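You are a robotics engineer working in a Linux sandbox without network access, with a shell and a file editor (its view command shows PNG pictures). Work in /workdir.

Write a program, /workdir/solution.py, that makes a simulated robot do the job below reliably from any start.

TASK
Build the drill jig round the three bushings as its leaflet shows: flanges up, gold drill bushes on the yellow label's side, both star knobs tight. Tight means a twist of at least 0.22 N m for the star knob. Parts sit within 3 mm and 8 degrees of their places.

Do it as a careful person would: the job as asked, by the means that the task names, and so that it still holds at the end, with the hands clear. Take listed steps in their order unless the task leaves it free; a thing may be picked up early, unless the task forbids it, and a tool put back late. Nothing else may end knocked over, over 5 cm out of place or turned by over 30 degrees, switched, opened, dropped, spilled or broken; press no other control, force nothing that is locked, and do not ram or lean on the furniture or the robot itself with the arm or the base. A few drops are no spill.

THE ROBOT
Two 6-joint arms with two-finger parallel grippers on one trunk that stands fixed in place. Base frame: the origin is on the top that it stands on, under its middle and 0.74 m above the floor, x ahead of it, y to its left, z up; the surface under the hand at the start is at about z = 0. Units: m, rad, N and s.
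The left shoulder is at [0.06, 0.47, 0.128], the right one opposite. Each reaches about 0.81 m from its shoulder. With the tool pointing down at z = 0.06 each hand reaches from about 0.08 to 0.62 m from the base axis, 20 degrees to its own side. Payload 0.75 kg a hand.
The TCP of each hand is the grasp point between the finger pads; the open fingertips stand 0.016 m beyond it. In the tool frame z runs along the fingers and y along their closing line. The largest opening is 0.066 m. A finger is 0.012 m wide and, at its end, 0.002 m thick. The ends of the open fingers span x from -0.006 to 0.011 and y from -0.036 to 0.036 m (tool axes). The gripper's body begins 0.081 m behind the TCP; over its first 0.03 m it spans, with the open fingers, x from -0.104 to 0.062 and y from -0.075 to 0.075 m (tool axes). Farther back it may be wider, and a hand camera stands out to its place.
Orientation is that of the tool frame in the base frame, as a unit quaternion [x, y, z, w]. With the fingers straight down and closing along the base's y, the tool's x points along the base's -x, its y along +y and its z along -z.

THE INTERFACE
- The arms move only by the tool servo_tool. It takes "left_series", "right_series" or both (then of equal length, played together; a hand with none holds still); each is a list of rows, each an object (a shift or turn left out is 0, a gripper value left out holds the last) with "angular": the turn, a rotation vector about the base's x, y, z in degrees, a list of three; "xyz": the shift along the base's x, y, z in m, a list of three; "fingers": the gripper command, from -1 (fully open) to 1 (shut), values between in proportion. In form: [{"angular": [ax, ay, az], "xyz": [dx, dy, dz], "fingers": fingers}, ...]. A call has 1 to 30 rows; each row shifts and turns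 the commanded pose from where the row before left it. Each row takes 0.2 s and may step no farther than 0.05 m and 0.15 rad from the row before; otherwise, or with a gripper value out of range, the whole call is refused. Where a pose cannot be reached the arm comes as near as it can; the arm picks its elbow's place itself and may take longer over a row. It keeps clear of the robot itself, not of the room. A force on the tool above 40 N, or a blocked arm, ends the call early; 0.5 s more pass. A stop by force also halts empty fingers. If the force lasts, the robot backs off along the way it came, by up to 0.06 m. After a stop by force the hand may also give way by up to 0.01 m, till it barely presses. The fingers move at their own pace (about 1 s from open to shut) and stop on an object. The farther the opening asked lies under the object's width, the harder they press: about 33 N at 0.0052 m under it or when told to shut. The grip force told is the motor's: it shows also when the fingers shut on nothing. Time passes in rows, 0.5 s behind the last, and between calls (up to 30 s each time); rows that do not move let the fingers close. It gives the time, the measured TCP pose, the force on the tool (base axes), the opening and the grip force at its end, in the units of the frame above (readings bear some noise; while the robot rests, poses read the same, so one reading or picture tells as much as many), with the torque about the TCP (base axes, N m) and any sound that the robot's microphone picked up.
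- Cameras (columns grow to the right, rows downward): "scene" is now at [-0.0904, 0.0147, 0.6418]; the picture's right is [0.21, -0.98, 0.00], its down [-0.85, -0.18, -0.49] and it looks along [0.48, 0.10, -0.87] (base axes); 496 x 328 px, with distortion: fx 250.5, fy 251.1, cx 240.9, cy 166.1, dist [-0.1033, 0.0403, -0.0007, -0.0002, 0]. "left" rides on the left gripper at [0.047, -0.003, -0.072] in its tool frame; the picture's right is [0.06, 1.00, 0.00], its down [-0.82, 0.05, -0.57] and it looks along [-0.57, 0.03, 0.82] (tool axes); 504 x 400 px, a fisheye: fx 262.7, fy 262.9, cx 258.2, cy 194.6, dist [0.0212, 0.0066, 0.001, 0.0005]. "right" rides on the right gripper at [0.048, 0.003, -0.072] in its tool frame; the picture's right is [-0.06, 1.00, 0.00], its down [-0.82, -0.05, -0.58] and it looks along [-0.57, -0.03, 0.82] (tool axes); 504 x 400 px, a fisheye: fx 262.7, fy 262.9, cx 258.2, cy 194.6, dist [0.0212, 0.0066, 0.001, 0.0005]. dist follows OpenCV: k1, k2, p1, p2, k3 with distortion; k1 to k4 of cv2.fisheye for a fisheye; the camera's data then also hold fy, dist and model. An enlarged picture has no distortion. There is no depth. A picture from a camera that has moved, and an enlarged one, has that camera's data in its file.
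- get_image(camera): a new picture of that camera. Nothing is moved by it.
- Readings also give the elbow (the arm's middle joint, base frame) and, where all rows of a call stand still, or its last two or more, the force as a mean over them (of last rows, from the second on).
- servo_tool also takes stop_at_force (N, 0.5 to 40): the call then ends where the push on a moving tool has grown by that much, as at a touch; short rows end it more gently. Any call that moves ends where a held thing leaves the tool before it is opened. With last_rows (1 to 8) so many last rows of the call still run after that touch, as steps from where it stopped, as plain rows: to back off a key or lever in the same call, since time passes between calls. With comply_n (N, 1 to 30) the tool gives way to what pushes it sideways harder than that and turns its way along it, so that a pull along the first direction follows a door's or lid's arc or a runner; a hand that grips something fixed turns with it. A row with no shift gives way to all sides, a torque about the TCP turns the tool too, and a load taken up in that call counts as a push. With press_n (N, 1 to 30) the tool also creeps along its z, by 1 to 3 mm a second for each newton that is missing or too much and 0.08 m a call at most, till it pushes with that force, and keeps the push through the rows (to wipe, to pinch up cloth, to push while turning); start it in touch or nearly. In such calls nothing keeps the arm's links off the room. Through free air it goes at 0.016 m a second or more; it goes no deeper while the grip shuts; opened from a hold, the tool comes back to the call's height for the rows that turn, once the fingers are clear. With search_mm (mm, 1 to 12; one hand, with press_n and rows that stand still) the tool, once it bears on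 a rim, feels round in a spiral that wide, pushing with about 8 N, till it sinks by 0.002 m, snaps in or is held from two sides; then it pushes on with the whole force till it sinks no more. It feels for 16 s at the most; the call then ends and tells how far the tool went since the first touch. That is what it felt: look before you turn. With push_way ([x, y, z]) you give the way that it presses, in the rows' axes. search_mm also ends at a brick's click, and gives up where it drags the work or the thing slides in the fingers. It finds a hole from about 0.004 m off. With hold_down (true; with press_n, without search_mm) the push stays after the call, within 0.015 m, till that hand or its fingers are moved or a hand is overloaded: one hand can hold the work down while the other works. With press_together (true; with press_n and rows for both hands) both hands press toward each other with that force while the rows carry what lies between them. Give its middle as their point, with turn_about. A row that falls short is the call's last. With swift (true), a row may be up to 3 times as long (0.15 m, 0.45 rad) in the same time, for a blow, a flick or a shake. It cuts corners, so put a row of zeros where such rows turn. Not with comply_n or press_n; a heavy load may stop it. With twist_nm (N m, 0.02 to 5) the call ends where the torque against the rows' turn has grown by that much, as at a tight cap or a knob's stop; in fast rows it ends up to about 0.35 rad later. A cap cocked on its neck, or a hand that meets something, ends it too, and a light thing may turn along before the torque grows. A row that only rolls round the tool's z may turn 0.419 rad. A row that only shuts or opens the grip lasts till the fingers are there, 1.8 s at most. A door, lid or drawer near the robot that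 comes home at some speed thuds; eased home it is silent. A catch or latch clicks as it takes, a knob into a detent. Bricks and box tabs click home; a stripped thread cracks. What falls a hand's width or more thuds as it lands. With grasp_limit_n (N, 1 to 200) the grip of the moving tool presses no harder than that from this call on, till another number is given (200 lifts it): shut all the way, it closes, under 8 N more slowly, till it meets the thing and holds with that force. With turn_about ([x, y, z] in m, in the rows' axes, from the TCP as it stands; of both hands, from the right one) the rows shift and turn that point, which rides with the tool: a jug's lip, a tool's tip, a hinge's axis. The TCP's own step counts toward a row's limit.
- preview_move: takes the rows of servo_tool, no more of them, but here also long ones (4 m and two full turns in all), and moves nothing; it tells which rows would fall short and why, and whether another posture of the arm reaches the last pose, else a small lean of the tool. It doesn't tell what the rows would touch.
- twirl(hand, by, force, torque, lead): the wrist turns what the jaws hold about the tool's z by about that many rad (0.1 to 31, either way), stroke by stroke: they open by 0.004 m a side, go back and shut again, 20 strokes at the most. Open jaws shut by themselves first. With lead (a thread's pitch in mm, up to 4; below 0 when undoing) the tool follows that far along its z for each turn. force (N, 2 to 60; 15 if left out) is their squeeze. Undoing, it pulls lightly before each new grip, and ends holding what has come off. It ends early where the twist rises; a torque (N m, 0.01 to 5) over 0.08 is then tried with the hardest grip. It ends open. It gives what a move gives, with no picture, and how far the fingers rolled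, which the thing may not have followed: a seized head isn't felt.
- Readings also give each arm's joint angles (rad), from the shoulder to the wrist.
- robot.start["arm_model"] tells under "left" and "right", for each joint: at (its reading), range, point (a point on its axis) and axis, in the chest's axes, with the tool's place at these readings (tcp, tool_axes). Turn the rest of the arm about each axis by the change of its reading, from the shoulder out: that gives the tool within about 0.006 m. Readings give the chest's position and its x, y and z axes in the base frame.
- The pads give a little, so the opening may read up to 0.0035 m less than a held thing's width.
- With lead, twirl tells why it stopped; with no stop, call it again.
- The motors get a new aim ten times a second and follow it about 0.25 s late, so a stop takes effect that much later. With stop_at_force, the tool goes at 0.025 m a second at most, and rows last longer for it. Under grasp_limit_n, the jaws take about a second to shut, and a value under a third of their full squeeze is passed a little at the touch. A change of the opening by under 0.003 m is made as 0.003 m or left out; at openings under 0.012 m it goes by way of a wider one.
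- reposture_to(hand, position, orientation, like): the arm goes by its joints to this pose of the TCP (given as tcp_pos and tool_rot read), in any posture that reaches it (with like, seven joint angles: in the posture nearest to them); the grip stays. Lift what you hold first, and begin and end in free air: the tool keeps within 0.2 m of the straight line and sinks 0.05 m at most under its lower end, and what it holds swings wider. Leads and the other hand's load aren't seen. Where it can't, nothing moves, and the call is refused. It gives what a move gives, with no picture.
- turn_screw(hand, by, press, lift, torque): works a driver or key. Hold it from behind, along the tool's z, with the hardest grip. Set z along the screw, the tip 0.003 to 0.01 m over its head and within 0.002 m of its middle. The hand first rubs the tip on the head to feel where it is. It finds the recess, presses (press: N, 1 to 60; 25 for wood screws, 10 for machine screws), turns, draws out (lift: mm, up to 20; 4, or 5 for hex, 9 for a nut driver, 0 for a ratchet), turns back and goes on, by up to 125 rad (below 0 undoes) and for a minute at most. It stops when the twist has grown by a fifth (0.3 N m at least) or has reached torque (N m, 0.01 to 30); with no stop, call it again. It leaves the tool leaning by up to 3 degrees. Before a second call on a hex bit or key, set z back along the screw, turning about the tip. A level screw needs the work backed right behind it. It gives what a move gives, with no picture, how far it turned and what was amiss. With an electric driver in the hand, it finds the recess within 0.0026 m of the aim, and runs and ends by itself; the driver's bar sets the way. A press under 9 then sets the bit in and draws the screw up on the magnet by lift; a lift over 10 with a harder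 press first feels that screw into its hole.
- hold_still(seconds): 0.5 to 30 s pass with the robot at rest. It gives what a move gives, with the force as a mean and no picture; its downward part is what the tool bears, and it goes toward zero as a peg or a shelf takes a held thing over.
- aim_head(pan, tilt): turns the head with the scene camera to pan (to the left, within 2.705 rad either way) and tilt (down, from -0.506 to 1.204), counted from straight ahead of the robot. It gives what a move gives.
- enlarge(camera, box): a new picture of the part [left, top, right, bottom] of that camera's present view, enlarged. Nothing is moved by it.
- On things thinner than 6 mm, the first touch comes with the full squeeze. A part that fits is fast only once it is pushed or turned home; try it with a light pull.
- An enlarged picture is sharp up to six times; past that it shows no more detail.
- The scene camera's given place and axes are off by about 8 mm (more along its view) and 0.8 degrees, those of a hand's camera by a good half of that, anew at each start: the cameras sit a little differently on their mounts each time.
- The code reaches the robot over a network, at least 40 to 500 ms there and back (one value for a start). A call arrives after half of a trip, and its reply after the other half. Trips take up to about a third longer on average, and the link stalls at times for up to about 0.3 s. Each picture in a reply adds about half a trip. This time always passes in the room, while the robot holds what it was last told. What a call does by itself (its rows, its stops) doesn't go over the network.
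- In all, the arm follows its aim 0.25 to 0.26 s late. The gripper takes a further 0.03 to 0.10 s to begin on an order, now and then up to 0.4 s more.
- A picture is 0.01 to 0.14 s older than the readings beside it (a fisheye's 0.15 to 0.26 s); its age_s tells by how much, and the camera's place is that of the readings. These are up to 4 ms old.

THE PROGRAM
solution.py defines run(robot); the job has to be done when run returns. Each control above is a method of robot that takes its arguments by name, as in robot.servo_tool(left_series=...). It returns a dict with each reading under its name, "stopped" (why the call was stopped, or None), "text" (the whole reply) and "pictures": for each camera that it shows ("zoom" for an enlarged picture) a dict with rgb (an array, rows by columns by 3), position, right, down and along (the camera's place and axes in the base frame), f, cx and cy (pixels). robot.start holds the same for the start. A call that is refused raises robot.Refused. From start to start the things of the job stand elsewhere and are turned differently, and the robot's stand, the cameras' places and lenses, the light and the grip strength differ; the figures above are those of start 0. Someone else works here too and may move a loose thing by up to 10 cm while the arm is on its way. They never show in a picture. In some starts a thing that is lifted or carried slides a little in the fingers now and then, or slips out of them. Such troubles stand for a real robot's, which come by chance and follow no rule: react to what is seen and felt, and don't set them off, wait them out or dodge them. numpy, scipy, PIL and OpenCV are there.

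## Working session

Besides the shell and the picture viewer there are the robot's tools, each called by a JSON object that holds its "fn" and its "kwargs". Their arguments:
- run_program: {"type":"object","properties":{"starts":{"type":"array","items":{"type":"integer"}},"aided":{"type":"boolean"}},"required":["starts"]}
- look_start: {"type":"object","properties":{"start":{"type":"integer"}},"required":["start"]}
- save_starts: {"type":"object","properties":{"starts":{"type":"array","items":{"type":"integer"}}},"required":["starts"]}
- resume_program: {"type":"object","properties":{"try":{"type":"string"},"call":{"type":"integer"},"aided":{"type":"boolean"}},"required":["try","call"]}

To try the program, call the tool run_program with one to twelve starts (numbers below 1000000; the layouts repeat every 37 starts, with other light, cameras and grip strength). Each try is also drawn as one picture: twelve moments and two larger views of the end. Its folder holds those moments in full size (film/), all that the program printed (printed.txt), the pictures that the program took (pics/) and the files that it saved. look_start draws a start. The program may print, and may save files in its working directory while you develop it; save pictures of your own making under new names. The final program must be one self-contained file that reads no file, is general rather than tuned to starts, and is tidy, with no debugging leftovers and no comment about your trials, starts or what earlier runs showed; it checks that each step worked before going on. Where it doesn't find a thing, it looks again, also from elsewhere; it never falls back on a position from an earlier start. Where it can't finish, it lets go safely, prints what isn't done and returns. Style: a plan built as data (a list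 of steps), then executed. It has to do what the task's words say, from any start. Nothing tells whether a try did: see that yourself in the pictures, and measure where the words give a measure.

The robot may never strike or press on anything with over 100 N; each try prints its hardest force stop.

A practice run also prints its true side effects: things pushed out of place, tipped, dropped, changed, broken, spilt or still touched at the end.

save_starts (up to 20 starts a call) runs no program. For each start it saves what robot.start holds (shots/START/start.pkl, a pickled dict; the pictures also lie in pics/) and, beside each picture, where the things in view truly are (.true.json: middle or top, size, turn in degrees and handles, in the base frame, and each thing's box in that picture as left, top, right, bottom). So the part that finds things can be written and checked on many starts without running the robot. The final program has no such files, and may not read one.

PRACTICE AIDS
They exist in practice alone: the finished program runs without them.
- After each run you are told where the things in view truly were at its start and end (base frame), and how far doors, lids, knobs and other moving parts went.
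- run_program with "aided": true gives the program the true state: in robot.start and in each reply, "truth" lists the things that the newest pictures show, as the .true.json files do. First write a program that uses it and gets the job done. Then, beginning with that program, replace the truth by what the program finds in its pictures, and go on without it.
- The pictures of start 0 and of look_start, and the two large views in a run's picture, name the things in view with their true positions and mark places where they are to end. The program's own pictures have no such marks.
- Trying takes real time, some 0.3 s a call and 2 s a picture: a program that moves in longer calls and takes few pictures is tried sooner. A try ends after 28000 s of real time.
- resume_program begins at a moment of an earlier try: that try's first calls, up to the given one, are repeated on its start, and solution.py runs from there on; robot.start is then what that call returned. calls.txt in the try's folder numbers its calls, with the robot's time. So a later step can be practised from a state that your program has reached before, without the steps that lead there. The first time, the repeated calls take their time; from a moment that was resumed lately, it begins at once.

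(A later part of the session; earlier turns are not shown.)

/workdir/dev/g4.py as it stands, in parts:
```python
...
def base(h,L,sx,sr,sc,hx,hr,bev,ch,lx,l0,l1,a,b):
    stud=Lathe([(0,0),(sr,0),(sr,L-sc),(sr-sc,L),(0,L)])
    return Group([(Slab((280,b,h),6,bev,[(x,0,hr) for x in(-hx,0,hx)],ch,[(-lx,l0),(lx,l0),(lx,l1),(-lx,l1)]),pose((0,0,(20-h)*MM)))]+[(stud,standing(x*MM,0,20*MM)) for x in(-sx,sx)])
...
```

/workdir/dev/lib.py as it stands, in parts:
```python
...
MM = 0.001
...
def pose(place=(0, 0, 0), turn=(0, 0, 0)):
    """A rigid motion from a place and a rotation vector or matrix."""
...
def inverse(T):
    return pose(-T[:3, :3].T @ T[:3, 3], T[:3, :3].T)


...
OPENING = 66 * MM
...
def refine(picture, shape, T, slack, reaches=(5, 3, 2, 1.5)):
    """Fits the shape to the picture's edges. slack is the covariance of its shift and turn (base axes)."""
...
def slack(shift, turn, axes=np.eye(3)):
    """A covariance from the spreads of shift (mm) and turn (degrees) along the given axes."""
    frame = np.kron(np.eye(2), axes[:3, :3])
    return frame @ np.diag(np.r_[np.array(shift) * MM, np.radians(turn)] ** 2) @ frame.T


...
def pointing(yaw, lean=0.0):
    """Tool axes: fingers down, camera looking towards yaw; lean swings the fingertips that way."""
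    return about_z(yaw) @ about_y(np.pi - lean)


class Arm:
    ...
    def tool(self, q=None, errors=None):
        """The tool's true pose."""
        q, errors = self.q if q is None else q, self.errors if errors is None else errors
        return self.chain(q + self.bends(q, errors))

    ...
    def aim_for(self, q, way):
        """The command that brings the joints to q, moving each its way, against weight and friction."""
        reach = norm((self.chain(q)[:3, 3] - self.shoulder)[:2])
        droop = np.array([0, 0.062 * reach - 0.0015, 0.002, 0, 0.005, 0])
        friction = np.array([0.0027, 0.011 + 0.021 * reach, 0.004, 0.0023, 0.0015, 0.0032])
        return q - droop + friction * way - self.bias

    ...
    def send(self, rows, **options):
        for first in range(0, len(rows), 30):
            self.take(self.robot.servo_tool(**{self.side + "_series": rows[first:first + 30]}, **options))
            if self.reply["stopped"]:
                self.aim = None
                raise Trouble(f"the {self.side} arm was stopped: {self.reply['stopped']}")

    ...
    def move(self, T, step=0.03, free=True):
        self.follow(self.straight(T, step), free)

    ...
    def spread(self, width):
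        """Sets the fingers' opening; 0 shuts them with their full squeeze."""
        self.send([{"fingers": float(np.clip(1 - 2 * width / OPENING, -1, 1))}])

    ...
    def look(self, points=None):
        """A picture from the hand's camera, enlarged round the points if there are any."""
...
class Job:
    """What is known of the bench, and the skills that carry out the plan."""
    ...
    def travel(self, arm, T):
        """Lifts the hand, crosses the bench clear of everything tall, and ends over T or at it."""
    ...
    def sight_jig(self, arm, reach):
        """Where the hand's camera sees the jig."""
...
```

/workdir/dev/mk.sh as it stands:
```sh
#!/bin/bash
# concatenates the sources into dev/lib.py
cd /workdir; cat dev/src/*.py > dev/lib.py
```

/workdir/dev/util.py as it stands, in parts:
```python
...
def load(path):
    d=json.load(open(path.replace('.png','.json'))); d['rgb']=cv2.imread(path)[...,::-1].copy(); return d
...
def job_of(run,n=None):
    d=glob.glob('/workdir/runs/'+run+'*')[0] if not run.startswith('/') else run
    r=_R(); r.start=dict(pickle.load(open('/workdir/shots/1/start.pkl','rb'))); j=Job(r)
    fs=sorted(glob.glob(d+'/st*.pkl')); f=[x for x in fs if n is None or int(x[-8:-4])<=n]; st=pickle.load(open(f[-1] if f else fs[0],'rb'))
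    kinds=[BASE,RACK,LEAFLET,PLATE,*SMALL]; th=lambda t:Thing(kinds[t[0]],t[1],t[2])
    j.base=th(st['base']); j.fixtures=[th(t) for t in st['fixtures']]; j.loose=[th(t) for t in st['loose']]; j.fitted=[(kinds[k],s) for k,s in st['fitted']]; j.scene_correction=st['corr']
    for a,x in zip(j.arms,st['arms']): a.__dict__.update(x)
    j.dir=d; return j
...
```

```bash
cd /workdir/dev; cat dbg.py build.py util.py; ls /workdir/runs; ls /workdir/runs/015_start5 /workdir/runs/015_start13; cat /workdir/runs/015_start5/log.txt | tail -70
```

```text
# ======== development only
import pickle, time, traceback, os
np.set_printoptions(precision=2, suppress=True, linewidth=200)
_LOG = open("log.txt", "w"); _J = []; _N = [0]; _CALL = [0]
def log(*a):
    print("[%d]" % _CALL[0], *a, file=_LOG, flush=True)
def _draw(pic, items, name):
    im = np.ascontiguousarray(pic.rgb[..., ::-1]).copy()
    for shape, T in items:
        for u in pic.outline(shape, T, 6)[1]:
            cv2.circle(im, tuple(np.round(u * 8).astype(int)), 6, (0, 255, 0), -1, cv2.LINE_AA, 3)
    cv2.putText(im, name, (4, 16), 0, .5, (255, 0, 255), 1)
    cv2.imwrite("o%04d.jpg" % _CALL[0], im, [1, 88])
_locate = locate
def locate(picture, shape, guesses, reach, doubt):
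    fit = _locate(picture, shape, guesses, reach, doubt)
    who = traceback.extract_stack(limit=2)[0].name
    d = difference(fit.T, guesses[len(guesses) // 2])
    log("   see", who, "sup %.2f n %d" % (fit.support, fit.count), "d", d[:3] * 1e3, np.degrees(d[3:]))
    _draw(picture, [(shape, fit.T)], "%d %s %.2f" % (_CALL[0], who, fit.support))
    return fit
def _wrap(cls, name, before=None, after=None):
    f = getattr(cls, name)
    def g(self, *a, **k):
        if before: before(self, *a, **k)
        r = f(self, *a, **k)
        if after: after(self, *a, **k)
        return r
    setattr(cls, name, g)
def _moved(self, T, step=0, free=True):
    d = difference(self.tool() @ (self.hold if self.held else pose()), T @ (self.hold if self.held else pose()))
    log("      move z %.1f" % (T[2, 3] * 1e3), "err", d[:3] * 1e3, np.degrees(d[3:]), "F", np.array(self.reply[self.side + "_force"]).round())
_wrap(Arm, "move", after=_moved)
_wrap(Arm, "spread", after=lambda s, w: log("      spread %.1f -> %.1f" % (w * 1e3, s.width * 1e3), s.reply[s.side + "_finger_force"]))
def _mv(m):
    return "%s %s at %s lean %.2f yaw %.0f -> %s yaw %.0f cost %.2f open %.0f" % (m.arm.side, m.thing.kind.name, m.thing.middle * 1e3, np.arcsin(np.clip(m.grip[2, 0], -1, 1)), np.degrees(yaw_of(m.grip)), m.release[:3, 3] * 1e3, np.degrees(yaw_of(m.release)), m.cost, m.opening * 1e3)
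_wrap(Job, "pick", before=lambda s, m: log("PICK t=%.0f" % s.arms[0].reply["clock"], _mv(m)))
_wrap(Job, "fit", before=lambda s, m, seat: log(" FIT", seat))
_wrap(Job, "set_down", before=lambda s, m: log(" SETDOWN"))
_wrap(Job, "let_go", before=lambda s, a: log("  release at", (inverse(s.base.T) @ a.tool() @ a.hold)[:3, 3] * 1e3 if a.held else None, "F", np.array(a.reply[a.side + "_force"]).round()))
_wrap(Job, "sight_held", after=lambda s, a: log("   hold", moved(a.hold, UP * a.held.kind.grip * MM) * 1e3, "axis", np.degrees(a.hold[:2, 2])))
_wrap(Job, "find_loose", after=lambda s, p: (_draw(p, [(t.kind.shape, t.T) for t in s.things()], "survey"), log("LOOSE", len(s.loose), "; ".join("%s %s %.0f %.2f" % (t.kind.name[:5], (t.middle * 1e3).round(), np.degrees(lean_of(t.T)), t.score) for t in s.loose))))
_wrap(Job, "get_ready", after=lambda s: log("READY base", s.base.T[:2, 3] * 1e3, np.degrees(yaw_of(s.base.T)), [a.errors * 1e3 for a in s.arms]))
_wrap(Job, "__init__", after=lambda s, r: _J.append(s))
def _state(job):
    kinds = [BASE, RACK, LEAFLET, PLATE, *SMALL]; th = lambda t: t and (kinds.index(t.kind), t.T, t.score)
    return dict(base=th(job.base), fixtures=[th(t) for t in job.fixtures], loose=[th(t) for t in job.loose], fitted=[(kinds.index(k), s) for k, s in job.fitted], corr=job.scene_correction,
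                arms=[dict(errors=a.errors, mount=a.mount, told_mount=a.told_mount, bias=a.bias, way=a.way, aim=a.aim, shoulder=a.shoulder, upper=a.upper) for a in job.arms])
def _restore(job, st):
    kinds = [BASE, RACK, LEAFLET, PLATE, *SMALL]; th = lambda t: Thing(kinds[t[0]], t[1], t[2])
    job.base = th(st["base"]); job.fixtures = [th(t) for t in st["fixtures"]]; job.loose = [th(t) for t in st["loose"]]
    job.fitted = [(kinds[k], s) for k, s in st["fitted"]]; job.scene_correction = st["corr"]
    for a, d in zip(job.arms, st["arms"]): a.__dict__.update(d)
_wrap(Job, "advance", before=lambda s, step: (log("STATE"), pickle.dump(_state(s), open("st%04d.pkl" % _CALL[0], "wb"))))
_MOVES = []
_follow = Arm.follow
def _follow2(self, path, free=True):
    q0, a0, b0, w0 = self.q.copy(), self.aim, self.bias.copy(), self.way.copy()
    try: _follow(self, path, free)
    finally:
        _MOVES.append(dict(call=_CALL[0], side=self.side, q0=q0, aim0=a0, bias=b0, way0=w0, path=np.array(path), way=self.way.copy(), aim=self.aim, q=self.q.copy(), free=free, held=self.held and self.held.kind.name, t=self.reply["clock"]))
        pickle.dump(_MOVES, open("moves.pkl", "wb"))
Arm.follow = _follow2
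class _Robot:
    def __init__(self, r): self._r = r
    def __getattr__(self, name):
        f = getattr(self._r, name)
        if name in ("start", "Refused"): return f
        def g(**k):
            _CALL[0] += 1
            try: r = f(**k)
            except self._r.Refused as e:
                log("REFUSED", name, e); raise
            extra = [l for l in r["text"].split("\n") if l and not l.startswith(("clock", "left_", "right_", "chest", "head pan")) and "joints allow" not in l]
            if r.get("stopped") or (extra and name not in ("get_image", "enlarge")): log("     ", name, "stopped:", r.get("stopped"), extra)
            return r
        return g
_run = run
def run(robot):
    r = _Robot(robot); t0 = time.time()
    if RESUME:
        class R2(_Robot):
            start = dict(robot.start)
        st0 = pickle.loads(bytes.fromhex(RESUME[1])); R2.start.update(st0); r = R2(robot)
        def ready(job):
            _restore(job, pickle.loads(bytes.fromhex(RESUME[0]))); _CALL[0] = RESUME[2]
        Job.get_ready = ready
    try:
        _run(r)
    except BaseException as e:
        log(traceback.format_exc()[-1500:]); print("EXC", repr(e))
    j = _J[-1]
    log("END fitted", len(j.fitted), "real %.0f s" % (time.time() - t0)); print("fitted", len(j.fitted), "real %.0f s" % (time.time() - t0))
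#!/usr/bin/env python3
# builds solution.py with the debug hooks; optional: run folder and call number to resume from
import sys,glob,pickle,os
os.system('bash /workdir/dev/mk.sh')
s=open('/workdir/dev/lib.py').read()+open('/workdir/dev/dbg.py').read()
res=None
if len(sys.argv)>2:
    d=glob.glob('/workdir/runs/'+sys.argv[1]+'*')[0]; n=int(sys.argv[2])
    import json,numpy as np
    st0=pickle.load(open('/workdir/shots/1/start.pkl','rb'))
    pics={}
    for h in('left','right'):
        p=json.load(open(d+'/pics/000_%s.json'%h)); p['rgb']=np.zeros((400,504,3),np.uint8)[:1,:1].repeat(400,0).repeat(504,1); pics[h]=p
    res=(open(d+'/st%04d.pkl'%n,'rb').read().hex(),pickle.dumps({'pictures':pics,'arm_model':st0['arm_model']}).hex(),n)
s+='\nRESUME = %r\n'%(res,)
if os.path.exists('/workdir/dev/extra.py'): s+=open('/workdir/dev/extra.py').read()
open('/workdir/solution.py','w').write(s); compile(s,'s','exec')
import sys, json, pickle, glob
sys.path.insert(0,'/workdir/dev')
import lib
from lib import *
np.set_printoptions(precision=4, suppress=True, linewidth=200)
def load(path):
    d=json.load(open(path.replace('.png','.json'))); d['rgb']=cv2.imread(path)[...,::-1].copy(); return d
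def draw(pic,items,scale=1,gain=1.0,spacing=5):
    im=cv2.resize(pic.rgb,None,fx=scale,fy=scale,interpolation=cv2.INTER_CUBIC)
    if gain!=1: im=(255*(im/255.)**(1/gain)).astype(np.uint8)
    im=np.ascontiguousarray(im)
    for shape,T in items:
        for u in pic.outline(shape,T,spacing)[1]:
            cv2.circle(im,tuple(np.round(((u+.5)*scale-.5)*8).astype(int)),5,(0,255,0),-1,cv2.LINE_AA,3)
    return im
def sheet(ims,cols,out='/workdir/m.png'):
    h=max(i.shape[0] for i in ims); w=max(i.shape[1] for i in ims)
    W=np.zeros((h*((len(ims)+cols-1)//cols),w*cols,3),np.uint8)
    for k,i in enumerate(ims): W[h*(k//cols):h*(k//cols)+i.shape[0],w*(k%cols):w*(k%cols)+i.shape[1]]=i
    cv2.imwrite(out,W[...,::-1])
def scatter(sets,xr,yr,size=(250,220),title=''):
    im=np.full((size[1],size[0],3),255,np.uint8)
    f=lambda x,y:(int((x-xr[0])/(xr[1]-xr[0])*(size[0]-1)),int((yr[1]-y)/(yr[1]-yr[0])*(size[1]-1)))
    for rg,ax in((xr,0),(yr,1)):
        st=min([s for s in(.01,.02,.05,.1,.2,.5,1,2,5,10,20,50,100) if (rg[1]-rg[0])/s<=14])
        for v in np.arange(np.ceil(rg[0]/st),rg[1]/st)*st:
            a,b=(f(v,yr[0]),f(v,yr[1])) if ax==0 else (f(xr[0],v),f(xr[1],v))
            cv2.line(im,a,b,(120,120,120) if abs(v)<1e-9 else (225,225,225))
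        title+=' d%g'%st
    for (x,y),c in sets:
        for p in zip(np.atleast_1d(x),np.atleast_1d(y)): cv2.circle(im,f(*p),2,c,-1)
    cv2.putText(im,title,(3,12),0,0.4,(0,0,0)); cv2.rectangle(im,(0,0),(size[0]-1,size[1]-1),(0,0,0)); return im
def geofit(make,g,views,reaches=(5,4,3,2,1.5,1.5),fixed=(),spread=1.0,quiet=False):
    """views: list of [picture, T, slack]; returns g and refined poses"""
    g=np.array(g,float); g0=g.copy(); Ts=[v[1] for v in views]
    for reach in reaches:
        H=np.eye(len(g))/spread**2; b=H@(g0-g); sup=[]; sh=make(*g); shs=[make(*(g+1e-4*e)) for e in np.eye(len(g))]
        for k,(p,T0,sl) in enumerate(views):
            rr=reach*max(1,0.25*MM/p.pixel_size(Ts[k][:3,3]))
            f=refine(p,sh,Ts[k],sl,(rr,rr)); T=Ts[k]=f.T; sup.append(f.support)
            eye=moved(inverse(T),p.T[:3,3]); step=3.013*norm(np.clip(eye,sh.low,sh.high)-eye)/p.f[0]
            pts,tan=sh.edges(eye,step); w=moved(T,pts); u=p.pixels(w)
            keep=p.holds(u)&~sh.hides(pts,eye)&p.visible(w)
            n=unit(p.pixels(moved(T,pts+1e-4*tan))-u)[:,::-1]*[-1,1]
            d,ok=p.nearest_edges(u,n,rr); cols=[]
            for j,s2 in enumerate(shs):
                p2=s2.edges(eye,step)[0]
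                cols.append(((p.pixels(moved(T,p2))-u)*n).sum(1)/1e-4 if len(p2)==len(pts) and j not in fixed else 0*d)
            pull=np.stack([((p.pixels(w+1e-5*e)-u)*n).sum(1) for e in np.eye(3)],1)/1e-5
            A=np.c_[pull,np.cross(w-T[:3,3],pull)]@np.linalg.cholesky(sl+1e-12*np.eye(6)); G=np.stack(cols,1)
            s=max(rr/3,.5); W=keep*ok/(1+(d/s)**2)**2/s**2
            P=np.linalg.inv(A.T*W@A+np.eye(6)); B=G.T*W@A
            H+=G.T*W@G-B@P@B.T; b+=G.T*W@d-B@P@(A.T*W@d)
        g=g+np.linalg.solve(H,b)
        if not quiet: print(reach,g.round(2),np.mean(sup).round(2))
    print('+-',np.sqrt(np.diag(np.linalg.inv(H))).round(2))
    return g,Ts
def truth(s):
    T={}
    for c in ['scene','left','right']:
        for t in json.load(open(f'/workdir/shots/{s}/pics/000_{c}.true.json'))['things']: T[(t['name'],tuple(t['centre']))]=t
    return list(T.values())
def true_pose(s,name):
    t=[t for t in truth(s) if t['name']==name][0]; return standing(*t['centre'][:2],0,np.radians(t['yaw']))
def crop(p,T,r,im):
    c=p.pixels(T[:3,3]).astype(int); return im[max(0,c[1]-r[1]):c[1]+r[1],max(0,c[0]-r[0]):c[0]+r[0]]
class _R: pass
def job_of(run,n=None):
    d=glob.glob('/workdir/runs/'+run+'*')[0] if not run.startswith('/') else run
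    r=_R(); r.start=dict(pickle.load(open('/workdir/shots/1/start.pkl','rb'))); j=Job(r)
    fs=sorted(glob.glob(d+'/st*.pkl')); f=[x for x in fs if n is None or int(x[-8:-4])<=n]; st=pickle.load(open(f[-1] if f else fs[0],'rb'))
    kinds=[BASE,RACK,LEAFLET,PLATE,*SMALL]; th=lambda t:Thing(kinds[t[0]],t[1],t[2])
    j.base=th(st['base']); j.fixtures=[th(t) for t in st['fixtures']]; j.loose=[th(t) for t in st['loose']]; j.fitted=[(kinds[k],s) for k,s in st['fitted']]; j.scene_correction=st['corr']
    for a,x in zip(j.arms,st['arms']): a.__dict__.update(x)
    j.dir=d; return j
def pic_of(j,call,side=None,width=None):
    cs=[int(l.split()[0]) for l in open(j.dir+'/calls.txt') if 'get_image' in l or 'enlarge' in l]
    fs=sorted([f for f in glob.glob(j.dir+'/pics/*.png') if '/000_' not in f],key=lambda f:int(f.split('/')[-1].split('_')[0]))
    f=fs[len(fs)-len(cs)+cs.index(call)]; p=Picture(load(f))
    a=j.arms[{'left':0,'right':1}[side or f.split('_')[-1][:-4]]]
    a.q=a.unchain(p.told@inverse(a.told_mount)); p.T=a.tool()@a.mount; p.arm=a; p.tool=a.tool()
    if width: p.blockers=[(fingers(width,width),a.tool())]
    return p
002_start1
003_start1
004_start1
005_start1
006_start1
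007_start0
007_start11
007_start6
007_start9
008_start9
009_start9
010_start3
010_start9
011_start3
011_start9
012_start1
012_start11
012_start12
012_start13
012_start14
012_start17
012_start4
012_start5
012_start6
012_start8
013_start13
013_start5
014_start13
014_start5
015_start13
015_start5
/workdir/runs/015_start13:
calls.txt
film
film.png
log.txt
moves.pkl
o0018.jpg
o0021.jpg
o0023.jpg
o0025.jpg
o0027.jpg
o0030.jpg
o0032.jpg
o0034.jpg
o0036.jpg
o0038.jpg
o0039.jpg
o0043.jpg
o0050.jpg
o0051.jpg
o0053.jpg
o0065.jpg
o0073.jpg
o0074.jpg
o0076.jpg
o0088.jpg
o0095.jpg
o0105.jpg
o0112.jpg
o0113.jpg
o0115.jpg
o0133.jpg
o0139.jpg
o0140.jpg
o0142.jpg
o0154.jpg
pics
printed.txt
solution.py
st0039.pkl
st0061.pkl
st0084.pkl
st0100.pkl
st0129.pkl
st0150.pkl

/workdir/runs/015_start5:
calls.txt
film
film.png
log.txt
moves.pkl
o0018.jpg
o0021.jpg
o0023.jpg
o0025.jpg
o0027.jpg
o0030.jpg
o0033.jpg
o0035.jpg
o0037.jpg
o0039.jpg
o0040.jpg
o0044.jpg
o0051.jpg
o0052.jpg
o0054.jpg
pics
printed.txt
solution.py
st0040.pkl
[1]       spread 66.0 -> 66.1 0.1
[4]       spread 66.0 -> 66.1 0.0
[18]    see fit_mount sup 0.97 n 577 d [ 2.4  -1.04 -0.59] [-0.03  0.22 -0.23]
[18]    see get_ready sup 0.91 n 282 d [ 4.01 -7.54  0.9 ] [ 1.67 -0.88 -1.5 ]
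[21]    see get_ready sup 0.90 n 306 d [ 2.99 -4.44  1.81] [-0.59 -0.39 -0.17]
[23]    see get_ready sup 0.77 n 281 d [ 1.01  1.01 -0.3 ] [-0.13  0.2  -0.16]
[25]    see get_ready sup 0.82 n 389 d [ 1.97 -1.5  -0.  ] [-0.49 -1.52 -0.08]
[27]    see get_ready sup 0.84 n 287 d [ 2.62 -0.97 -2.31] [-0.55 -0.07 -0.64]
[30]    see fit_mount sup 0.91 n 655 d [-0.64 -2.49 -3.97] [ 0.52  0.04 -0.18]
[30]    see get_ready sup 0.90 n 271 d [-5.57 -1.35 -4.18] [-0.35  1.13  2.42]
[33]    see get_ready sup 0.88 n 298 d [0.45 3.51 3.05] [ 0.37  0.37 -0.07]
[35]    see get_ready sup 0.92 n 372 d [1.87 0.61 2.69] [ 0.95  0.36 -0.3 ]
[37]    see get_ready sup 0.89 n 394 d [-0.64 -1.22 -2.34] [-0.12 -0.24  0.16]
[39]    see get_ready sup 0.91 n 213 d [-0.89 -0.28  0.32] [-0.53 -0.03 -0.53]
[40] LOOSE 19 plate [250. -62.   6.] 0 0.00; washe [258. 172.   5.] 0 0.80; washe [ 79. 157.   5.] 0 0.79; star  [ 135. -204.   13.] 0 0.76; gold  [ 180. -114.   11.] 0 0.81; bushi [211. 386.  13.] 0 0.67; bushi [191. 166.  13.] 0 0.67; star  [ 555. -377.   13.] 0 0.68; spigo [  83. -121.   22.] 0 0.75; black [ 427. -265.   11.] 0 0.75; black [ 426. -355.   11.] 0 0.75; black [420. -58.  11.] 0 0.74; pilla [ 94. 266.  18.] 0 0.70; gold  [ 466. -316.   11.] 0 0.74; gold  [ 291. -451.   11.] 0 0.73; pilla [154.  54.  18.] 0 0.69; spigo [  61. -293.   22.] 0 0.72; spigo [ 446. -102.   22.] 0 0.64; bushi [462.  35.  13.] 0 0.55
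[40] READY base [340.48 -21.13] -89.9311088178441 [array([-11.74,   4.31, -12.94,  27.  , -10.29,   3.65,   5.86,   0.85,  10.27]), array([  7.92,   1.94, -10.9 , -29.78,  -8.03,  42.69,   2.96,   0.58,   4.6 ])]
[40] STATE
[40] PICK t=50 right spigot at [  82.96 -121.32   22.04] lean -0.00 yaw -75 -> [340.53 -79.66  55.01] yaw -90 cost 0.36 open 32
[41]       spread 50.0 -> 50.2 0.0
[43]       move z 105.0 err [ 1.06  0.29 -0.25] [-0.06  0.1  -0.18] F [ 1. -0.  3.]
[44]    see pick sup 0.91 n 585 d [ 0.97  0.63 -2.26] [ 0.11 -0.2   0.04]
[45]       spread 31.5 -> 31.2 0.0
[46]       move z 70.8 err [ 0.1   0.44 -0.35] [-0.   -0.26  0.18] F [1. 1. 2.]
[47]       move z 45.8 err [-0.12  0.44  0.17] [0.16 0.13 0.28] F [-0.  1.  3.]
[48]       spread 0.0 -> 14.1 32.8
[49]       move z 70.5 err [ 0.05 -2.09 -2.42] [-0.11  0.12 -0.09] F [-1. -0. -5.]
[49]  FIT (62, 0, 10, 0)
[51]    see sight_jig sup 0.80 n 262 d [ 1.46 -1.05 -0.26] [0.2  0.09 0.06]
[52]    see sight_held sup 0.66 n 516 d [-0.48  0.48  0.29] [-0.07  0.46 -0.01]
[52]    hold [ 3.48  0.22 11.87] axis [-0.39 -0.46]
[53]       move z 88.4 err [0.71 1.   0.38] [-0.1   0.01  0.12] F [-0.  1.  2.]
[54]    see sight_jig sup 0.74 n 427 d [-0.21  0.18 -0.05] [0.19 0.08 0.01]
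[55]       move z 76.6 err [ 1.52  0.92 -0.04] [ 0.09 -0.14  0.13] F [1. 1. 2.]
[56]       move z 73.6 err [-0.28 -0.34  0.43] [-0.08  0.13 -0.18] F [1. 1. 2.]
[57]       move z 71.6 err [-0.49 -0.49  0.24] [-0.01  0.13 -0.06] F [2. 2. 2.]
[58]       move z 70.4 err [-0.61 -0.7   0.42] [-0.09  0.17 -0.06] F [ 0. -1.  2.]
[59]       move z 73.6 err [ 0.1  -0.59 -1.8 ] [-0.12 -0.06  0.14] F [ 2.  1. -4.]
[60]       move z 71.6 err [0.03 0.62 0.69] [ 0.05 -0.07 -0.12] F [-4. -5. -1.]
[61]       move z 70.4 err [0.79 1.55 0.75] [ 0.25 -0.23 -0.11] F [0. 1. 2.]
[62]       move z 73.6 err [-0.4   0.01 -0.41] [ 0.08  0.05 -0.11] F [ 1.  0. -4.]
[63]       move z 71.6 err [-0.99 -1.26  0.01] [-0.06  0.05 -0.08] F [2. 0. 2.]
[64]       move z 70.4 err [-0.11 -0.19  0.43] [-0.08  0.06 -0.09] F [-4. -6. -1.]
[65]       move z 60.6 err [-0.76  2.18  7.07] [ 0.57  0.08 -0.  ] F [-4. -1. 14.]
[65] Traceback (most recent call last):
  File "solution.py", line 1609, in run
    _run(r)
    ~~~~^^^
  File "solution.py", line 1516, in run
    job.carry_out(step)
    ~~~~~~~~~~~~~^^^^^^
  File "solution.py", line 1509, in carry_out
    self.advance(step)
    ~~~~~~~~~~~~^^^^^^
  File "solution.py", line 1546, in g
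    r = f(self, *a, **k)
  File "solution.py", line 1500, in advance
    self.fit(move, next(seat for seat, goal in zip(seats, goals) if goal is move.goal))
    ~~~~~~~~^^^^^^^^^^^^^^^^^^^^^^^^^^^^^^^^^^^^^^^^^^^^^^^^^^^^^^^^^^^^^^^^^^^^^^^^^^^
  File "solution.py", line 1546, in g
    r = f(self, *a, **k)
  File "solution.py", line 1454, in fit
    raise Trouble(f"the {kind.name} did not enter")
<run_path>.Trouble: the spigot did not enter

[65] END fitted 0 real 137 s
```

View /workdir/start0/pics/000_scene.png

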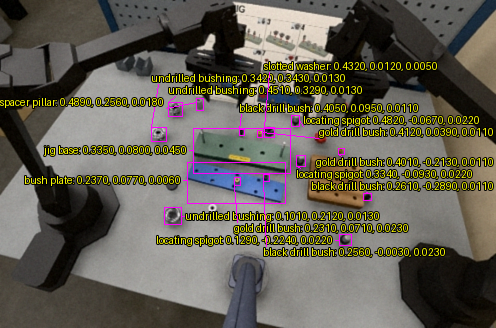

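```bash
cd /workdir; sed -n 13,200p runs/015_start13/log.txt | cut -c1-170; cat runs/015_start13/printed.txt | head -30
```

```text
[36]    see get_ready sup 0.92 n 542 d [ 0.72 -1.04  0.03] [-0.14  0.24  0.05]
[38]    see get_ready sup 0.88 n 313 d [ 2.07  0.29 -1.29] [ 0.78 -0.65  0.77]
[39] LOOSE 19 plate [227. 157.   6.] 0 0.00; washe [454. 322.   4.] 0 0.82; star  [ 465. -104.   13.] 0 0.73; star  [424.  40.  13.] 0 0.73; pilla [279. 463.  18.] 0 0.77
[39] READY base [333.63  80.19] -89.6049556839499 [array([ -22.27,  -12.05,   -0.31,   48.06,   23.99, -106.41,    3.45,    3.11,    8.2 ]), array([ 21.74,   4.36,  -8.39
[39] STATE
[39] PICK t=46 right spigot at [388.32 -92.17  22.05] lean -0.25 yaw -165 -> [334.43  18.31  55.49] yaw -165 cost 0.84 open 32
[40]       spread 50.0 -> 49.9 0.1
[42]       move z 103.7 err [1.47 1.94 0.79] [ 0.14 -0.1  -0.07] F [1. 1. 2.]
[43]    see pick sup 0.87 n 557 d [ 0.56  1.35 -3.51] [-0.17  0.17  0.05]
[44]       spread 31.5 -> 30.8 0.0
[45]       move z 69.2 err [-0.4   0.69  1.43] [ 0.49 -0.12  0.2 ] F [1. 0. 2.]
[46]       move z 45.0 err [-0.26 -0.7  -0.62] [-0.16  0.1  -0.1 ] F [0. 0. 2.]
[47]       spread 0.0 -> 14.4 24.6
[48]       move z 68.5 err [-0.56 -1.28 -3.38] [-0.34  0.26  0.17] F [-0.  0. -4.]
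[48]  FIT (62, 0, 10, 0)
[50]    see sight_jig sup 0.85 n 443 d [-1.6   0.47  1.05] [0.08 0.1  0.07]
[51]    see sight_held sup 0.65 n 507 d [0.6  0.31 2.73] [ 0.35 -1.3   0.  ]
[51]    hold [2.33 0.13 8.85] axis [-12.87  -0.18]
[52]       move z 87.1 err [-0.15  2.37  2.21] [ 0.28 -0.27 -0.14] F [0. 2. 2.]
[53]    see sight_jig sup 0.89 n 887 d [ 1.28 -0.93  0.63] [-0.34  0.12 -0.15]
[54]       move z 75.1 err [1.02 0.35 0.95] [ 0.1  -0.12 -0.02] F [1. 2. 2.]
[55]       move z 72.1 err [0.31 0.36 0.2 ] [ 0.05  0.14 -0.12] F [1. 2. 1.]
[56]       move z 70.1 err [ 0.05 -0.21 -0.04] [-0.02  0.19  0.02] F [ 4.  8. -1.]
[57]       move z 68.9 err [ 0.59 -0.11  1.18] [-0.09 -0.27 -0.05] F [ 4.  9. -1.]
[58]       move z 59.1 err [ 0.4  -0.12 -0.29] [-0.05  0.14  0.05] F [2. 2. 2.]
[59]   release at [61.67  0.74 11.67] F [ 1.  2. 11.]
[60]       spread 25.4 -> 25.4 0.1
[61]       move z 83.8 err [-1.72 -0.31 -2.63] [-0.26  0.12  0.05] F [-0. -1. -4.]
[61] STATE
[61] PICK t=46 right spigot at [ 440.1  -198.96   22.02] lean -0.50 yaw -150 -> [331.93  77.37  55.2 ] yaw -120 cost 2.00 open 32
[62]       spread 50.0 -> 50.3 0.0
[64]       move z 97.9 err [ 0.98 -0.6   0.06] [ 0.03 -0.11  0.09] F [2. 1. 3.]
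[65]    see pick sup 0.81 n 506 d [ 0.58  1.41 -3.46] [-0.18 -0.02  0.09]
[66]       spread 31.5 -> 31.2 0.1
[67]       move z 66.7 err [-0.91 -2.97 -2.52] [-0.26  0.05 -0.45] F [-4. -3.  1.]
[68]       move z 44.8 err [-2.39  0.41 -1.37] [-0.03  0.24  0.2 ] F [-5. -3.  1.]
[69]       move z 44.8 err [-0.42  0.78  0.21] [ 0.   -0.08 -0.03] F [-4. -3. -1.]
[70]       spread 0.0 -> 14.4 25.4
[71]       move z 69.8 err [ 0.49 -0.28  0.42] [ 0.05 -0.   -0.04] F [ 0. -1. -6.]
[71]  FIT (0, 0, 10, 0)
[73]    see sight_jig sup 0.90 n 228 d [-1.65  0.93 -0.46] [-0.08  0.3   0.27]
[74]    see sight_held sup 0.72 n 561 d [-0.26 -0.15  1.  ] [-0.25  0.16 -0.01]
[74]    hold [ 3.24  0.15 11.25] axis [-28.02  -0.19]
[75]       move z 87.9 err [-0.37  2.3   1.99] [ 0.04 -0.    0.19] F [1. 2. 2.]
[76]    see sight_jig sup 0.72 n 523 d [ 1.55 -1.45 -0.23] [-0.6  -0.46 -0.34]
[77]       move z 76.2 err [0.04 1.54 2.55] [ 0.38 -0.1   0.17] F [-0.  1.  1.]
[78]       move z 73.2 err [0.7  0.63 1.42] [ 0.17 -0.3   0.11] F [1. 2. 2.]
[79]       move z 71.2 err [0.23 0.11 0.94] [ 0.03 -0.08 -0.13] F [1. 1. 2.]
[80]       move z 70.0 err [-0.24 -0.56  0.36] [-0.04 -0.02 -0.11] F [0. 2. 2.]
[81]       move z 60.2 err [1.02 0.51 1.48] [ 0.29 -0.11 -0.17] F [2. 3. 2.]
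[82]   release at [-0.78  0.85 11.41] F [-2. -4.  5.]
[83]       spread 25.0 -> 25.4 0.0
[84]       move z 85.8 err [-0.67 -0.14 -1.52] [-0.04  0.17  0.15] F [-1. -1. -4.]
[84] STATE
[84] PICK t=46 right spigot at [ 192.31 -279.91   22.02] lean -0.00 yaw -135 -> [120.9  -36.64  45.01] yaw -105 cost 0.13 open 32
[85]       spread 50.0 -> 50.3 0.0
[87]       move z 105.0 err [-1.08  0.2  -0.24] [-0.21  0.25  0.08] F [1. 0. 3.]
[88]    see pick sup 0.92 n 495 d [ 0.78  2.01 -2.51] [-0.13  0.16  0.  ]
[89]       spread 31.5 -> 31.2 0.2
[90]       move z 70.5 err [ 0.5  -0.05 -0.16] [-0.17 -0.06  0.  ] F [-0.  1.  3.]
[91]       move z 45.5 err [ 0.37 -0.07 -0.93] [-0.14 -0.    0.03] F [ 1. -1.  3.]
[92]       spread 0.0 -> 14.4 24.5
[93]       move z 69.3 err [-1.37 -1.3  -0.99] [ 0.1   0.13 -0.02] F [ 0.  0. -5.]
[93]  SETDOWN
[95]    see sight_held sup 0.68 n 540 d [-0.1   0.33  1.24] [-0.13  0.06 -0.  ]
[95]    hold [3.32 0.16 9.84] axis [-0.14 -0.14]
[96]       move z 62.8 err [0.04 1.34 2.06] [0.07 0.02 0.14] F [-0.  2.  2.]
[97]       move z 46.8 err [0.07 1.5  0.65] [0.39 0.06 0.01] F [1. 1. 2.]
[98]       move z 39.8 err [1.32 2.63 4.82] [ 0.6  -0.31 -0.34] F [-0.  0. 13.]
[98]   release at [ 115.68 -212.38    1.82] F [-0.  0. 13.]
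[99]       spread 25.4 -> 25.4 0.1
[100]       move z 74.8 err [ 0.19 -0.93 -1.3 ] [-0.14 -0.04 -0.03] F [ 0.  0. -4.]
[100] STATE
[100] PICK t=46 left spigot at [121.32 -37.37  22.  ] lean -0.00 yaw 75 -> [332.97 137.7   55.  ] yaw 90 cost 0.36 open 32
[102]       spread 50.0 -> 49.9 0.0
[104]       move z 105.0 err [-0.74 -1.64  1.13] [-0.11  0.13  0.19] F [-1. -2.  3.]
[105]    see pick sup 0.88 n 548 d [ 0.6  -0.92 -6.06] [ 0.26 -0.63  0.01]
[106]       spread 31.5 -> 30.8 0.0
[107]       move z 66.9 err [0.38 0.88 0.6 ] [ 0.1  -0.31 -0.02] F [ 1. -1.  2.]
[108]       move z 41.9 err [-0.01  0.68  0.18] [0.14 0.08 0.17] F [ 1. -2.  3.]
[109]       spread 0.0 -> 14.4 24.7
[110]       move z 66.5 err [ 0.17  0.25 -2.8 ] [-0.19  0.32 -0.05] F [-1.  0. -4.]
[110]  FIT (-62, 0, 10, 0)
[112]    see sight_jig sup 0.76 n 319 d [ 2.08  3.47 -1.16] [-0.22  0.01  0.24]
[113]    see sight_held sup 0.78 n 605 d [ 0.32 -0.37  1.39] [ 0.51 -0.14  0.  ]
[113]    hold [ 2.16  0.25 10.79] axis [-0.4  -0.25]
[114]       move z 86.4 err [-0.41  0.02 -1.4 ] [0.14 0.25 0.15] F [-0. -1.  2.]
[115]    see sight_jig sup 0.86 n 870 d [-1.15 -1.3   0.4 ] [ 0.27 -0.15  0.16]
[116]       move z 76.5 err [-0.6  -0.34  0.03] [0.   0.21 0.07] F [ 1. -1.  1.]
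[117]       move z 73.5 err [-1.07  0.43  0.35] [-0.    0.19  0.09] F [ 0. -1.  2.]
[118]       move z 71.5 err [-0.   -0.28 -0.77] [-0.03 -0.39 -0.24] F [ 1. -1.  1.]
[119]       move z 70.3 err [ 0.21  1.6  -1.15] [ 0.1  -0.01 -0.13] F [-4.  3. -1.]
[120]       move z 73.5 err [-1.17  0.38 -0.5 ] [-0.01  0.07  0.16] F [-0.  0. -4.]
[121]       move z 71.5 err [ 2.49 -0.41 -0.15] [ 0.02 -0.06  0.14] F [-4.  4. -2.]
[122]       move z 70.3 err [ 0.81 -1.94  1.66] [ 0.06 -0.11 -0.31] F [ 3. -4. -2.]
[123]       move z 73.5 err [ 0.44 -0.95  1.87] [-0.29 -0.23 -0.04] F [ 4. -6. -2.]
[124]       move z 71.5 err [-0.21  1.26 -0.91] [-0.1   0.26  0.37] F [ 0. -0.  1.]
[125]       move z 70.3 err [-0.79  0.2  -1.67] [ 0.2  -0.07 -0.15] F [-0.  2.  0.]
[126]       move z 60.5 err [ 0.56 -0.43  0.61] [-0.03  0.01 -0.11] F [-0. -1.  1.]
[127]   release at [-61.59   0.7   11.03] F [1. 0. 8.]
[128]       spread 25.4 -> 25.4 0.1
[129]       move z 83.3 err [0.19 0.1  0.83] [ 0.17 -0.09 -0.09] F [ 0.  1. -3.]
[129] STATE
[129] PICK t=230 left bushing at [477.71 434.44  12.94] lean -0.00 yaw 135 -> [333.42 139.83  66.99] yaw 91 cost 0.31 open 60
[130]       spread 60.0 -> 60.5 0.0
[132]       move z 92.9 err [ 0.1   0.   -2.08] [0.2  0.29 0.38] F [ 2. -0.  2.]
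[133]    see pick sup 0.76 n 397 d [ 0.51  1.8  -0.6 ] [ 0.03 -0.34  0.2 ]
[134]       move z 60.3 err [0.43 0.43 0.35] [0.   0.14 0.07] F [1. 0. 2.]
[135]       move z 35.3 err [ 0.14 -1.26 -0.04] [ 0.11  0.12 -0.14] F [1. 0. 3.]
[136]       spread 0.0 -> 43.3 25.3
[137]       move z 60.0 err [-1.15 -0.43 -2.3 ] [-0.16  0.05 -0.04] F [-1.  1. -5.]
[137]  FIT (-62, 0, 34, 0)
[139]    see sight_jig sup 0.73 n 393 d [-0.79 -0.21  0.23] [-0.04  0.06 -0.3 ]
[140]    see sight_held sup 0.75 n 715 d [0.57 0.38 1.21] [-0.16 -0.9   0.02]
[140]    hold [ 4.91  0.24 10.77] axis [ 0.5  -0.54]
[141]       move z 105.9 err [ 0.89 -1.53  2.67] [ 0.1  -0.3  -0.31] F [ 0. -0.  1.]
[142]    see sight_jig sup 0.75 n 614 d [ 0.39  0.26 -0.29] [-0.06  0.11  0.08]
[143]       move z 93.4 err [ 0.29 -0.97  0.4 ] [-0.07  0.23  0.18] F [ 1. -2.  2.]
[144]       move z 90.4 err [-0.96 -0.46 -0.49] [-0.14  0.25  0.05] F [ 1. -1.  1.]
[145]       move z 88.4 err [ 0.14  0.03 -0.86] [-0.07 -0.19  0.05] F [ 0. -2.  0.]
[146]       move z 87.2 err [ 0.26  0.26 -0.09] [-0.05 -0.25  0.05] F [-2.  4. -2.]
[147]       move z 77.4 err [-0.03  0.1   2.05] [-0.23 -0.01  0.1 ] F [ 1. -2.  2.]
[148]   release at [-61.71   0.18  34.86] F [ 1. -1. 10.]
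[149]       spread 54.3 -> 54.2 0.0
[150]       move z 94.7 err [-0.85  1.31  1.51] [-0.14 -0.35 -0.23] F [ 1.  0. -3.]
[150] STATE
[150] PICK t=269 left bushing at [542.17 299.88  12.94] lean -0.00 yaw -150 -> [335.09  22.77  67.01] yaw -105 cost 0.40 open 60
[151]       spread 60.0 -> 60.1 0.0
[153]       move z 92.9 err [ 0.68 -1.34  2.81] [-0.04  0.1  -0.14] F [1. 0. 1.]
[154]    see pick sup 0.75 n 402 d [ 0.86  1.35 -0.13] [ 0.2  -0.32  0.08]
[155]       move z 60.8 err [ 0.67  0.17 -0.14] [0.04 0.19 0.14] F [-1.  0.  1.]
[156]       move z 35.8 err [-0.    0.25  0.31] [-0.1   0.13 -0.1 ] F [ 1. -2.  1.]
[157]       spread 0.0 -> 0.0 12.6
[157] Traceback (most recent call last):
  File "solution.py", line 1609, in run
    _run(r)
    ~~~~^^^
  File "solution.py", line 1516, in run
    job.carry_out(step)
    ~~~~~~~~~~~~~^^^^^^
  File "solution.py", line 1509, in carry_out
    self.advance(step)
    ~~~~~~~~~~~~^^^^^^
  File "solution.py", line 1546, in g
    r = f(self, *a, **k)
  File "solution.py", line 1499, in advance
    self.pick(move)
    ~~~~~~~~~^^^^^^
  File "solution.py", line 1546, in g
    r = f(self, *a, **k)
  File "solution.py", line 1395, in pick
    raise Trouble(f"the fingers missed the {kind.name}")
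<run_path>.Trouble: the fingers missed the bushing

[157] END fitted 4 real 316 s
EXC Trouble('the fingers missed the bushing')
fitted 4 real 316 s
```

```bash
cd /workdir/dev; cat > m1.py <<'E'
from util import *
np.set_printoptions(precision=1, suppress=True, linewidth=220, formatter={'float':lambda x:'%6.1f'%x})
j=job_of('015_start13')
M=pickle.load(open(j.dir+'/moves.pkl','rb'))
for m in M:
    if not (104<=m['call']<=127 or 50<=m['call']<=58): continue
    a=j.arms[m['side']=='right']; tgt=m['path'][-1]
    print(m['call'],'want',(tgt-m['q0'])*1e3,'got',(m['q']-m['q0'])*1e3,'aim-q',(m['aim']-m['q']-a.aim_for(m['q'],0)-a.bias+m['q'])*1e3)
E
python3 m1.py
```

```text
52 want [  -5.3   21.5  234.6   13.0 -239.9   37.3] got [  -2.0   23.0  225.4    9.9 -237.6   43.3] aim-q [  -5.2   26.0    5.3    3.1   -0.2   -0.2]
54 want [  -4.5   11.5   26.7   -1.7  -25.3    0.7] got [  -5.4   11.7   23.5   -2.8  -24.8    0.2] aim-q [  -3.0   26.3    4.8   -1.6    0.3    2.7]
55 want [   0.9    2.1    9.3    0.6   -8.7    2.0] got [  -0.3    4.3    4.2    3.3   -5.6    1.9] aim-q [   3.2   24.1    8.6   -0.2   -2.7    2.6]
56 want [   1.2   -0.7    9.1   -3.1   -8.6    1.2] got [  -0.3    0.2    7.1    0.2   -6.2   -1.8] aim-q [   4.2  -21.3    8.6   -7.0   -3.8    5.5]
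57 want [   1.5    0.0    4.4   -3.5   -5.7    3.6] got [   2.7   -0.6    2.2   -8.8   -2.9    6.1] aim-q [   2.5  -20.2   10.0   -0.4   -5.7    1.8]
58 want [  -1.2    8.9   20.7    3.5  -29.0    2.6] got [  -2.8   11.0   17.5    6.0  -26.6   -0.8] aim-q [  -0.9   22.7   12.3   -0.4   -7.0    6.3]
104 want [  -2.5    3.6  108.9    4.8 -118.7   -5.1] got [  -1.6    7.9   97.7    7.4 -113.5   -1.2] aim-q [  -3.5   17.0   15.8    0.8   -5.5   -5.7]
107 want [  -2.1   27.7   77.7   -2.4 -106.2   -5.1] got [  -0.8   24.9   80.7   -8.1 -105.3   -2.8] aim-q [  -4.4   21.5    8.3    2.9   -4.4   -6.5]
108 want [  -1.3   28.5   37.7    5.7  -67.3   -2.3] got [  -1.8   27.8   38.4    6.9  -64.6   -0.3] aim-q [  -3.4   21.1    8.8    4.0   -6.7   -7.6]
110 want [  -0.1  -25.8  -40.5   -0.0   66.3    0.0] got [  -3.2  -26.4  -29.8    6.1   53.7   -5.5] aim-q [  -0.5  -22.4   -9.6   -1.6   10.0   -1.3]
111 want [-565.9 -371.8  238.5   -7.0  136.7 -299.6] got [-561.7 -377.6  240.6  -13.2  136.6 -300.3] aim-q [  -5.9  -15.1    0.5    2.4    2.0   -2.7]
114 want [ -16.9   62.2  202.6   16.6 -269.8  -12.1] got [ -17.1   66.5  201.0   18.5 -267.9  -10.5] aim-q [  -4.0   18.5    2.9    2.6    0.1   -4.6]
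116 want [  10.1   13.5    9.9  -10.0  -23.1   13.9] got [  10.2   14.9    7.7   -7.0  -20.0   14.1] aim-q [   1.2   18.9    4.4   -4.2   -2.3    2.2]
117 want [  -0.1    2.6    7.0   -3.0  -11.9   -0.3] got [  -0.3    0.6    8.8   -0.1   -9.7    0.1] aim-q [   1.4   21.4    1.7   -5.9   -3.3    1.9]
118 want [   0.1    4.6    1.4   -2.9   -8.1   -0.4] got [   3.4    2.8    7.0   -8.2  -16.6    0.9] aim-q [  -1.9   22.4   -3.1    0.6    6.1   -5.6]
119 want [  -3.3    3.4   -3.7    5.3    5.1   -1.3] got [  -5.3    2.6    1.8    3.9    1.7   -4.9] aim-q [  -4.1   22.5  -14.4    4.5    9.1   -1.4]
120 want [   2.0   -3.4  -10.6    1.4   12.7    3.7] got [   3.0   -5.5   -5.6    2.5   10.3    7.1] aim-q [  -0.5  -16.0  -17.2    2.8   10.2    0.2]
121 want [  -1.0    4.7   -1.8   -1.1   -3.4   -3.4] got [  -4.2   10.3  -10.1   -2.2   -1.2   -3.6] aim-q [  -2.3   17.9   -6.9   -0.2    4.0   -4.6]
122 want [   3.2   -4.0   10.2    1.1   -5.7    0.2] got [   5.9   -0.6   -1.3   -1.2    1.8   -1.6] aim-q [  -0.9  -23.4    9.2    6.3   -2.6   -3.0]
123 want [  -2.7   -7.7    6.4    2.3    1.8    1.9] got [  -2.1  -11.8    6.0    2.5   -0.1    1.7] aim-q [  -5.8  -18.0    5.0    5.2    5.4    2.8]
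124 want [  -0.7    6.8    3.6   -0.1   -3.8    0.1] got [  -4.8    5.8    8.4    5.0   -6.1    0.3] aim-q [  -1.5   21.3    0.1    0.2    3.9    2.5]
125 want [   4.1    2.5   -2.9   -5.1   -1.2   -0.3] got [   7.0    4.2    0.7   -8.4   -4.5    1.4] aim-q [  -0.7   19.4   -9.6    1.0    6.2    0.9]
126 want [  -3.1   11.8   11.3    3.4  -25.0   -1.9] got [  -3.7   12.8    7.5    4.0  -22.5   -4.7] aim-q [  -4.3   19.2    3.6    3.6    2.4   -2.0]
127 want [   0.5   10.7   15.1   -0.5  -25.4    2.6] got [  -0.3    8.4    9.9   -0.3  -19.4    0.3] aim-q [   1.3   22.3    5.0   -0.6   -1.1    4.0]
```

```bash
cd /workdir/dev; cat > extra.py <<'E'
def _exp(self, step):
    arm = self.arms[1]; rng = np.random.default_rng(0); out = []
    T = pose(self.base.T[:3, 3] + [0, -0.04, 0.10], pointing(np.pi / 2))
    arm.spread(OPENING); self.travel(arm, T); arm.move(T)
    jig = self.sight_jig(arm, 0.025)
    moves = [(0, 0, 0)] * 2 + [(0, 0, -1)] * 8 + [(0, 1, 0)] * 8 + [(1, 0, 0)] * 8 + [(0, 0, 0)] * 2 + [(0, -2, 0)] * 6 + [(-2, 0, 0)] * 6
    for d in moves:
        arm.send([{"xyz": [v * MM for v in d]}])
        q, F = arm.q, arm.reply["right_force"]
        picture = arm.look()
        fit = refine(picture, self.jig(), jig, slack((3, 3, 3), (1, 1, 1)), (8, 5, 3, 2, 1.5, 1.5))
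        out.append(dict(d=d, q=q, q2=arm.q, tool=arm.tool(), seen=jig @ inverse(fit.T) @ arm.tool(), sup=fit.support, F=F))
    pickle.dump(out, open("exp.pkl", "wb")); raise SystemExit
Job.carry_out = _exp
E
python3 build.py 015_start13 39; sed -n 36,42p /workdir/runs/015_start13/calls.txt | cut -c1-150
```

```text
36 64.7 s get_image
37 68.1 s servo_tool
38 68.2 s get_image
39 73.0 s servo_tool
40 96.8 s servo_tool
41 100.8 s servo_tool
42 102.4 s servo_tool
```

{"fn": "resume_program", "kwargs": {"try": "015_start13", "call": 39}}

```text
start 13: the program ran to its end; ended at 74 s after 1 calls; force stops 0; side effects: none; picture: runs/016_start13/film.png
truly, at the start (base frame, m): jig base middle [0.335, 0.08, 0.045], turned -90.0 degrees; locating spigot middle [0.44, -0.199, 0.022], turned -12.0 degrees; undrilled bushing middle [0.482, 0.434, 0.013], turned -156.0 degrees; gold drill bush middle [0.157, 0.108, 0.011], turned -91.0 degrees; black drill bush middle [0.43, -0.013, 0.011], turned 179.0 degrees; locating spigot middle [0.191, -0.277, 0.022], turned 15.0 degrees; undrilled bushing middle [0.147, 0.311, 0.013], turned 72.0 degrees; gold drill bush middle [0.429, -0.265, 0.011], turned 81.0 degrees; black drill bush middle [0.299, -0.343, 0.011], turned -10.0 degrees; locating spigot middle [0.389, -0.092, 0.022], turned 36.0 degrees; undrilled bushing middle [0.547, 0.299, 0.013], turned -155.0 degrees; gold drill bush middle [0.176, -0.015, 0.011], turned -90.0 degrees; black drill bush middle [0.23, -0.089, 0.011], turned -149.0 degrees; bush plate middle [0.23, 0.157, 0.006], turned -85.0 degrees; spacer pillar middle [0.283, 0.463, 0.018], turned -35.0 degrees; slotted washer middle [0.137, 0.093, 0.005], turned -45.0 degrees
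truly, at the end (base frame, m): jig base middle [0.335, 0.08, 0.045], turned -90.0 degrees; locating spigot middle [0.44, -0.199, 0.022], turned -12.0 degrees; undrilled bushing middle [0.482, 0.434, 0.013], turned -156.0 degrees; gold drill bush middle [0.157, 0.108, 0.011], turned -91.0 degrees; black drill bush middle [0.43, -0.013, 0.011], turned 179.0 degrees; locating spigot middle [0.191, -0.277, 0.022], turned 15.0 degrees; undrilled bushing middle [0.147, 0.311, 0.013], turned 72.0 degrees; gold drill bush middle [0.429, -0.265, 0.011], turned 81.0 degrees; black drill bush middle [0.299, -0.343, 0.011], turned -10.0 degrees; locating spigot middle [0.389, -0.092, 0.022], turned 36.0 degrees; undrilled bushing middle [0.547, 0.299, 0.013], turned -155.0 degrees; gold drill bush middle [0.176, -0.015, 0.011], turned -90.0 degrees; black drill bush middle [0.23, -0.089, 0.011], turned -149.0 degrees; bush plate middle [0.23, 0.157, 0.006], turned -85.0 degrees; spacer pillar middle [0.283, 0.463, 0.018], turned -35.0 degrees; slotted washer middle [0.137, 0.093, 0.005], turned -45.0 degrees
EXC Trouble('a pose lies out of reach')
fitted 0 real 1 s
```

```bash
cd /workdir/dev; sed -i 's/self.arms\[1\]/self.arms[0]/; s/\[0, -0.04, 0.10\], pointing(np.pi \/ 2)/[0, 0.03, 0.11], pointing(-np.pi \/ 2)/; s/right_force/left_force/' extra.py; python3 build.py 015_start13 39
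```

```text
(no output)
```

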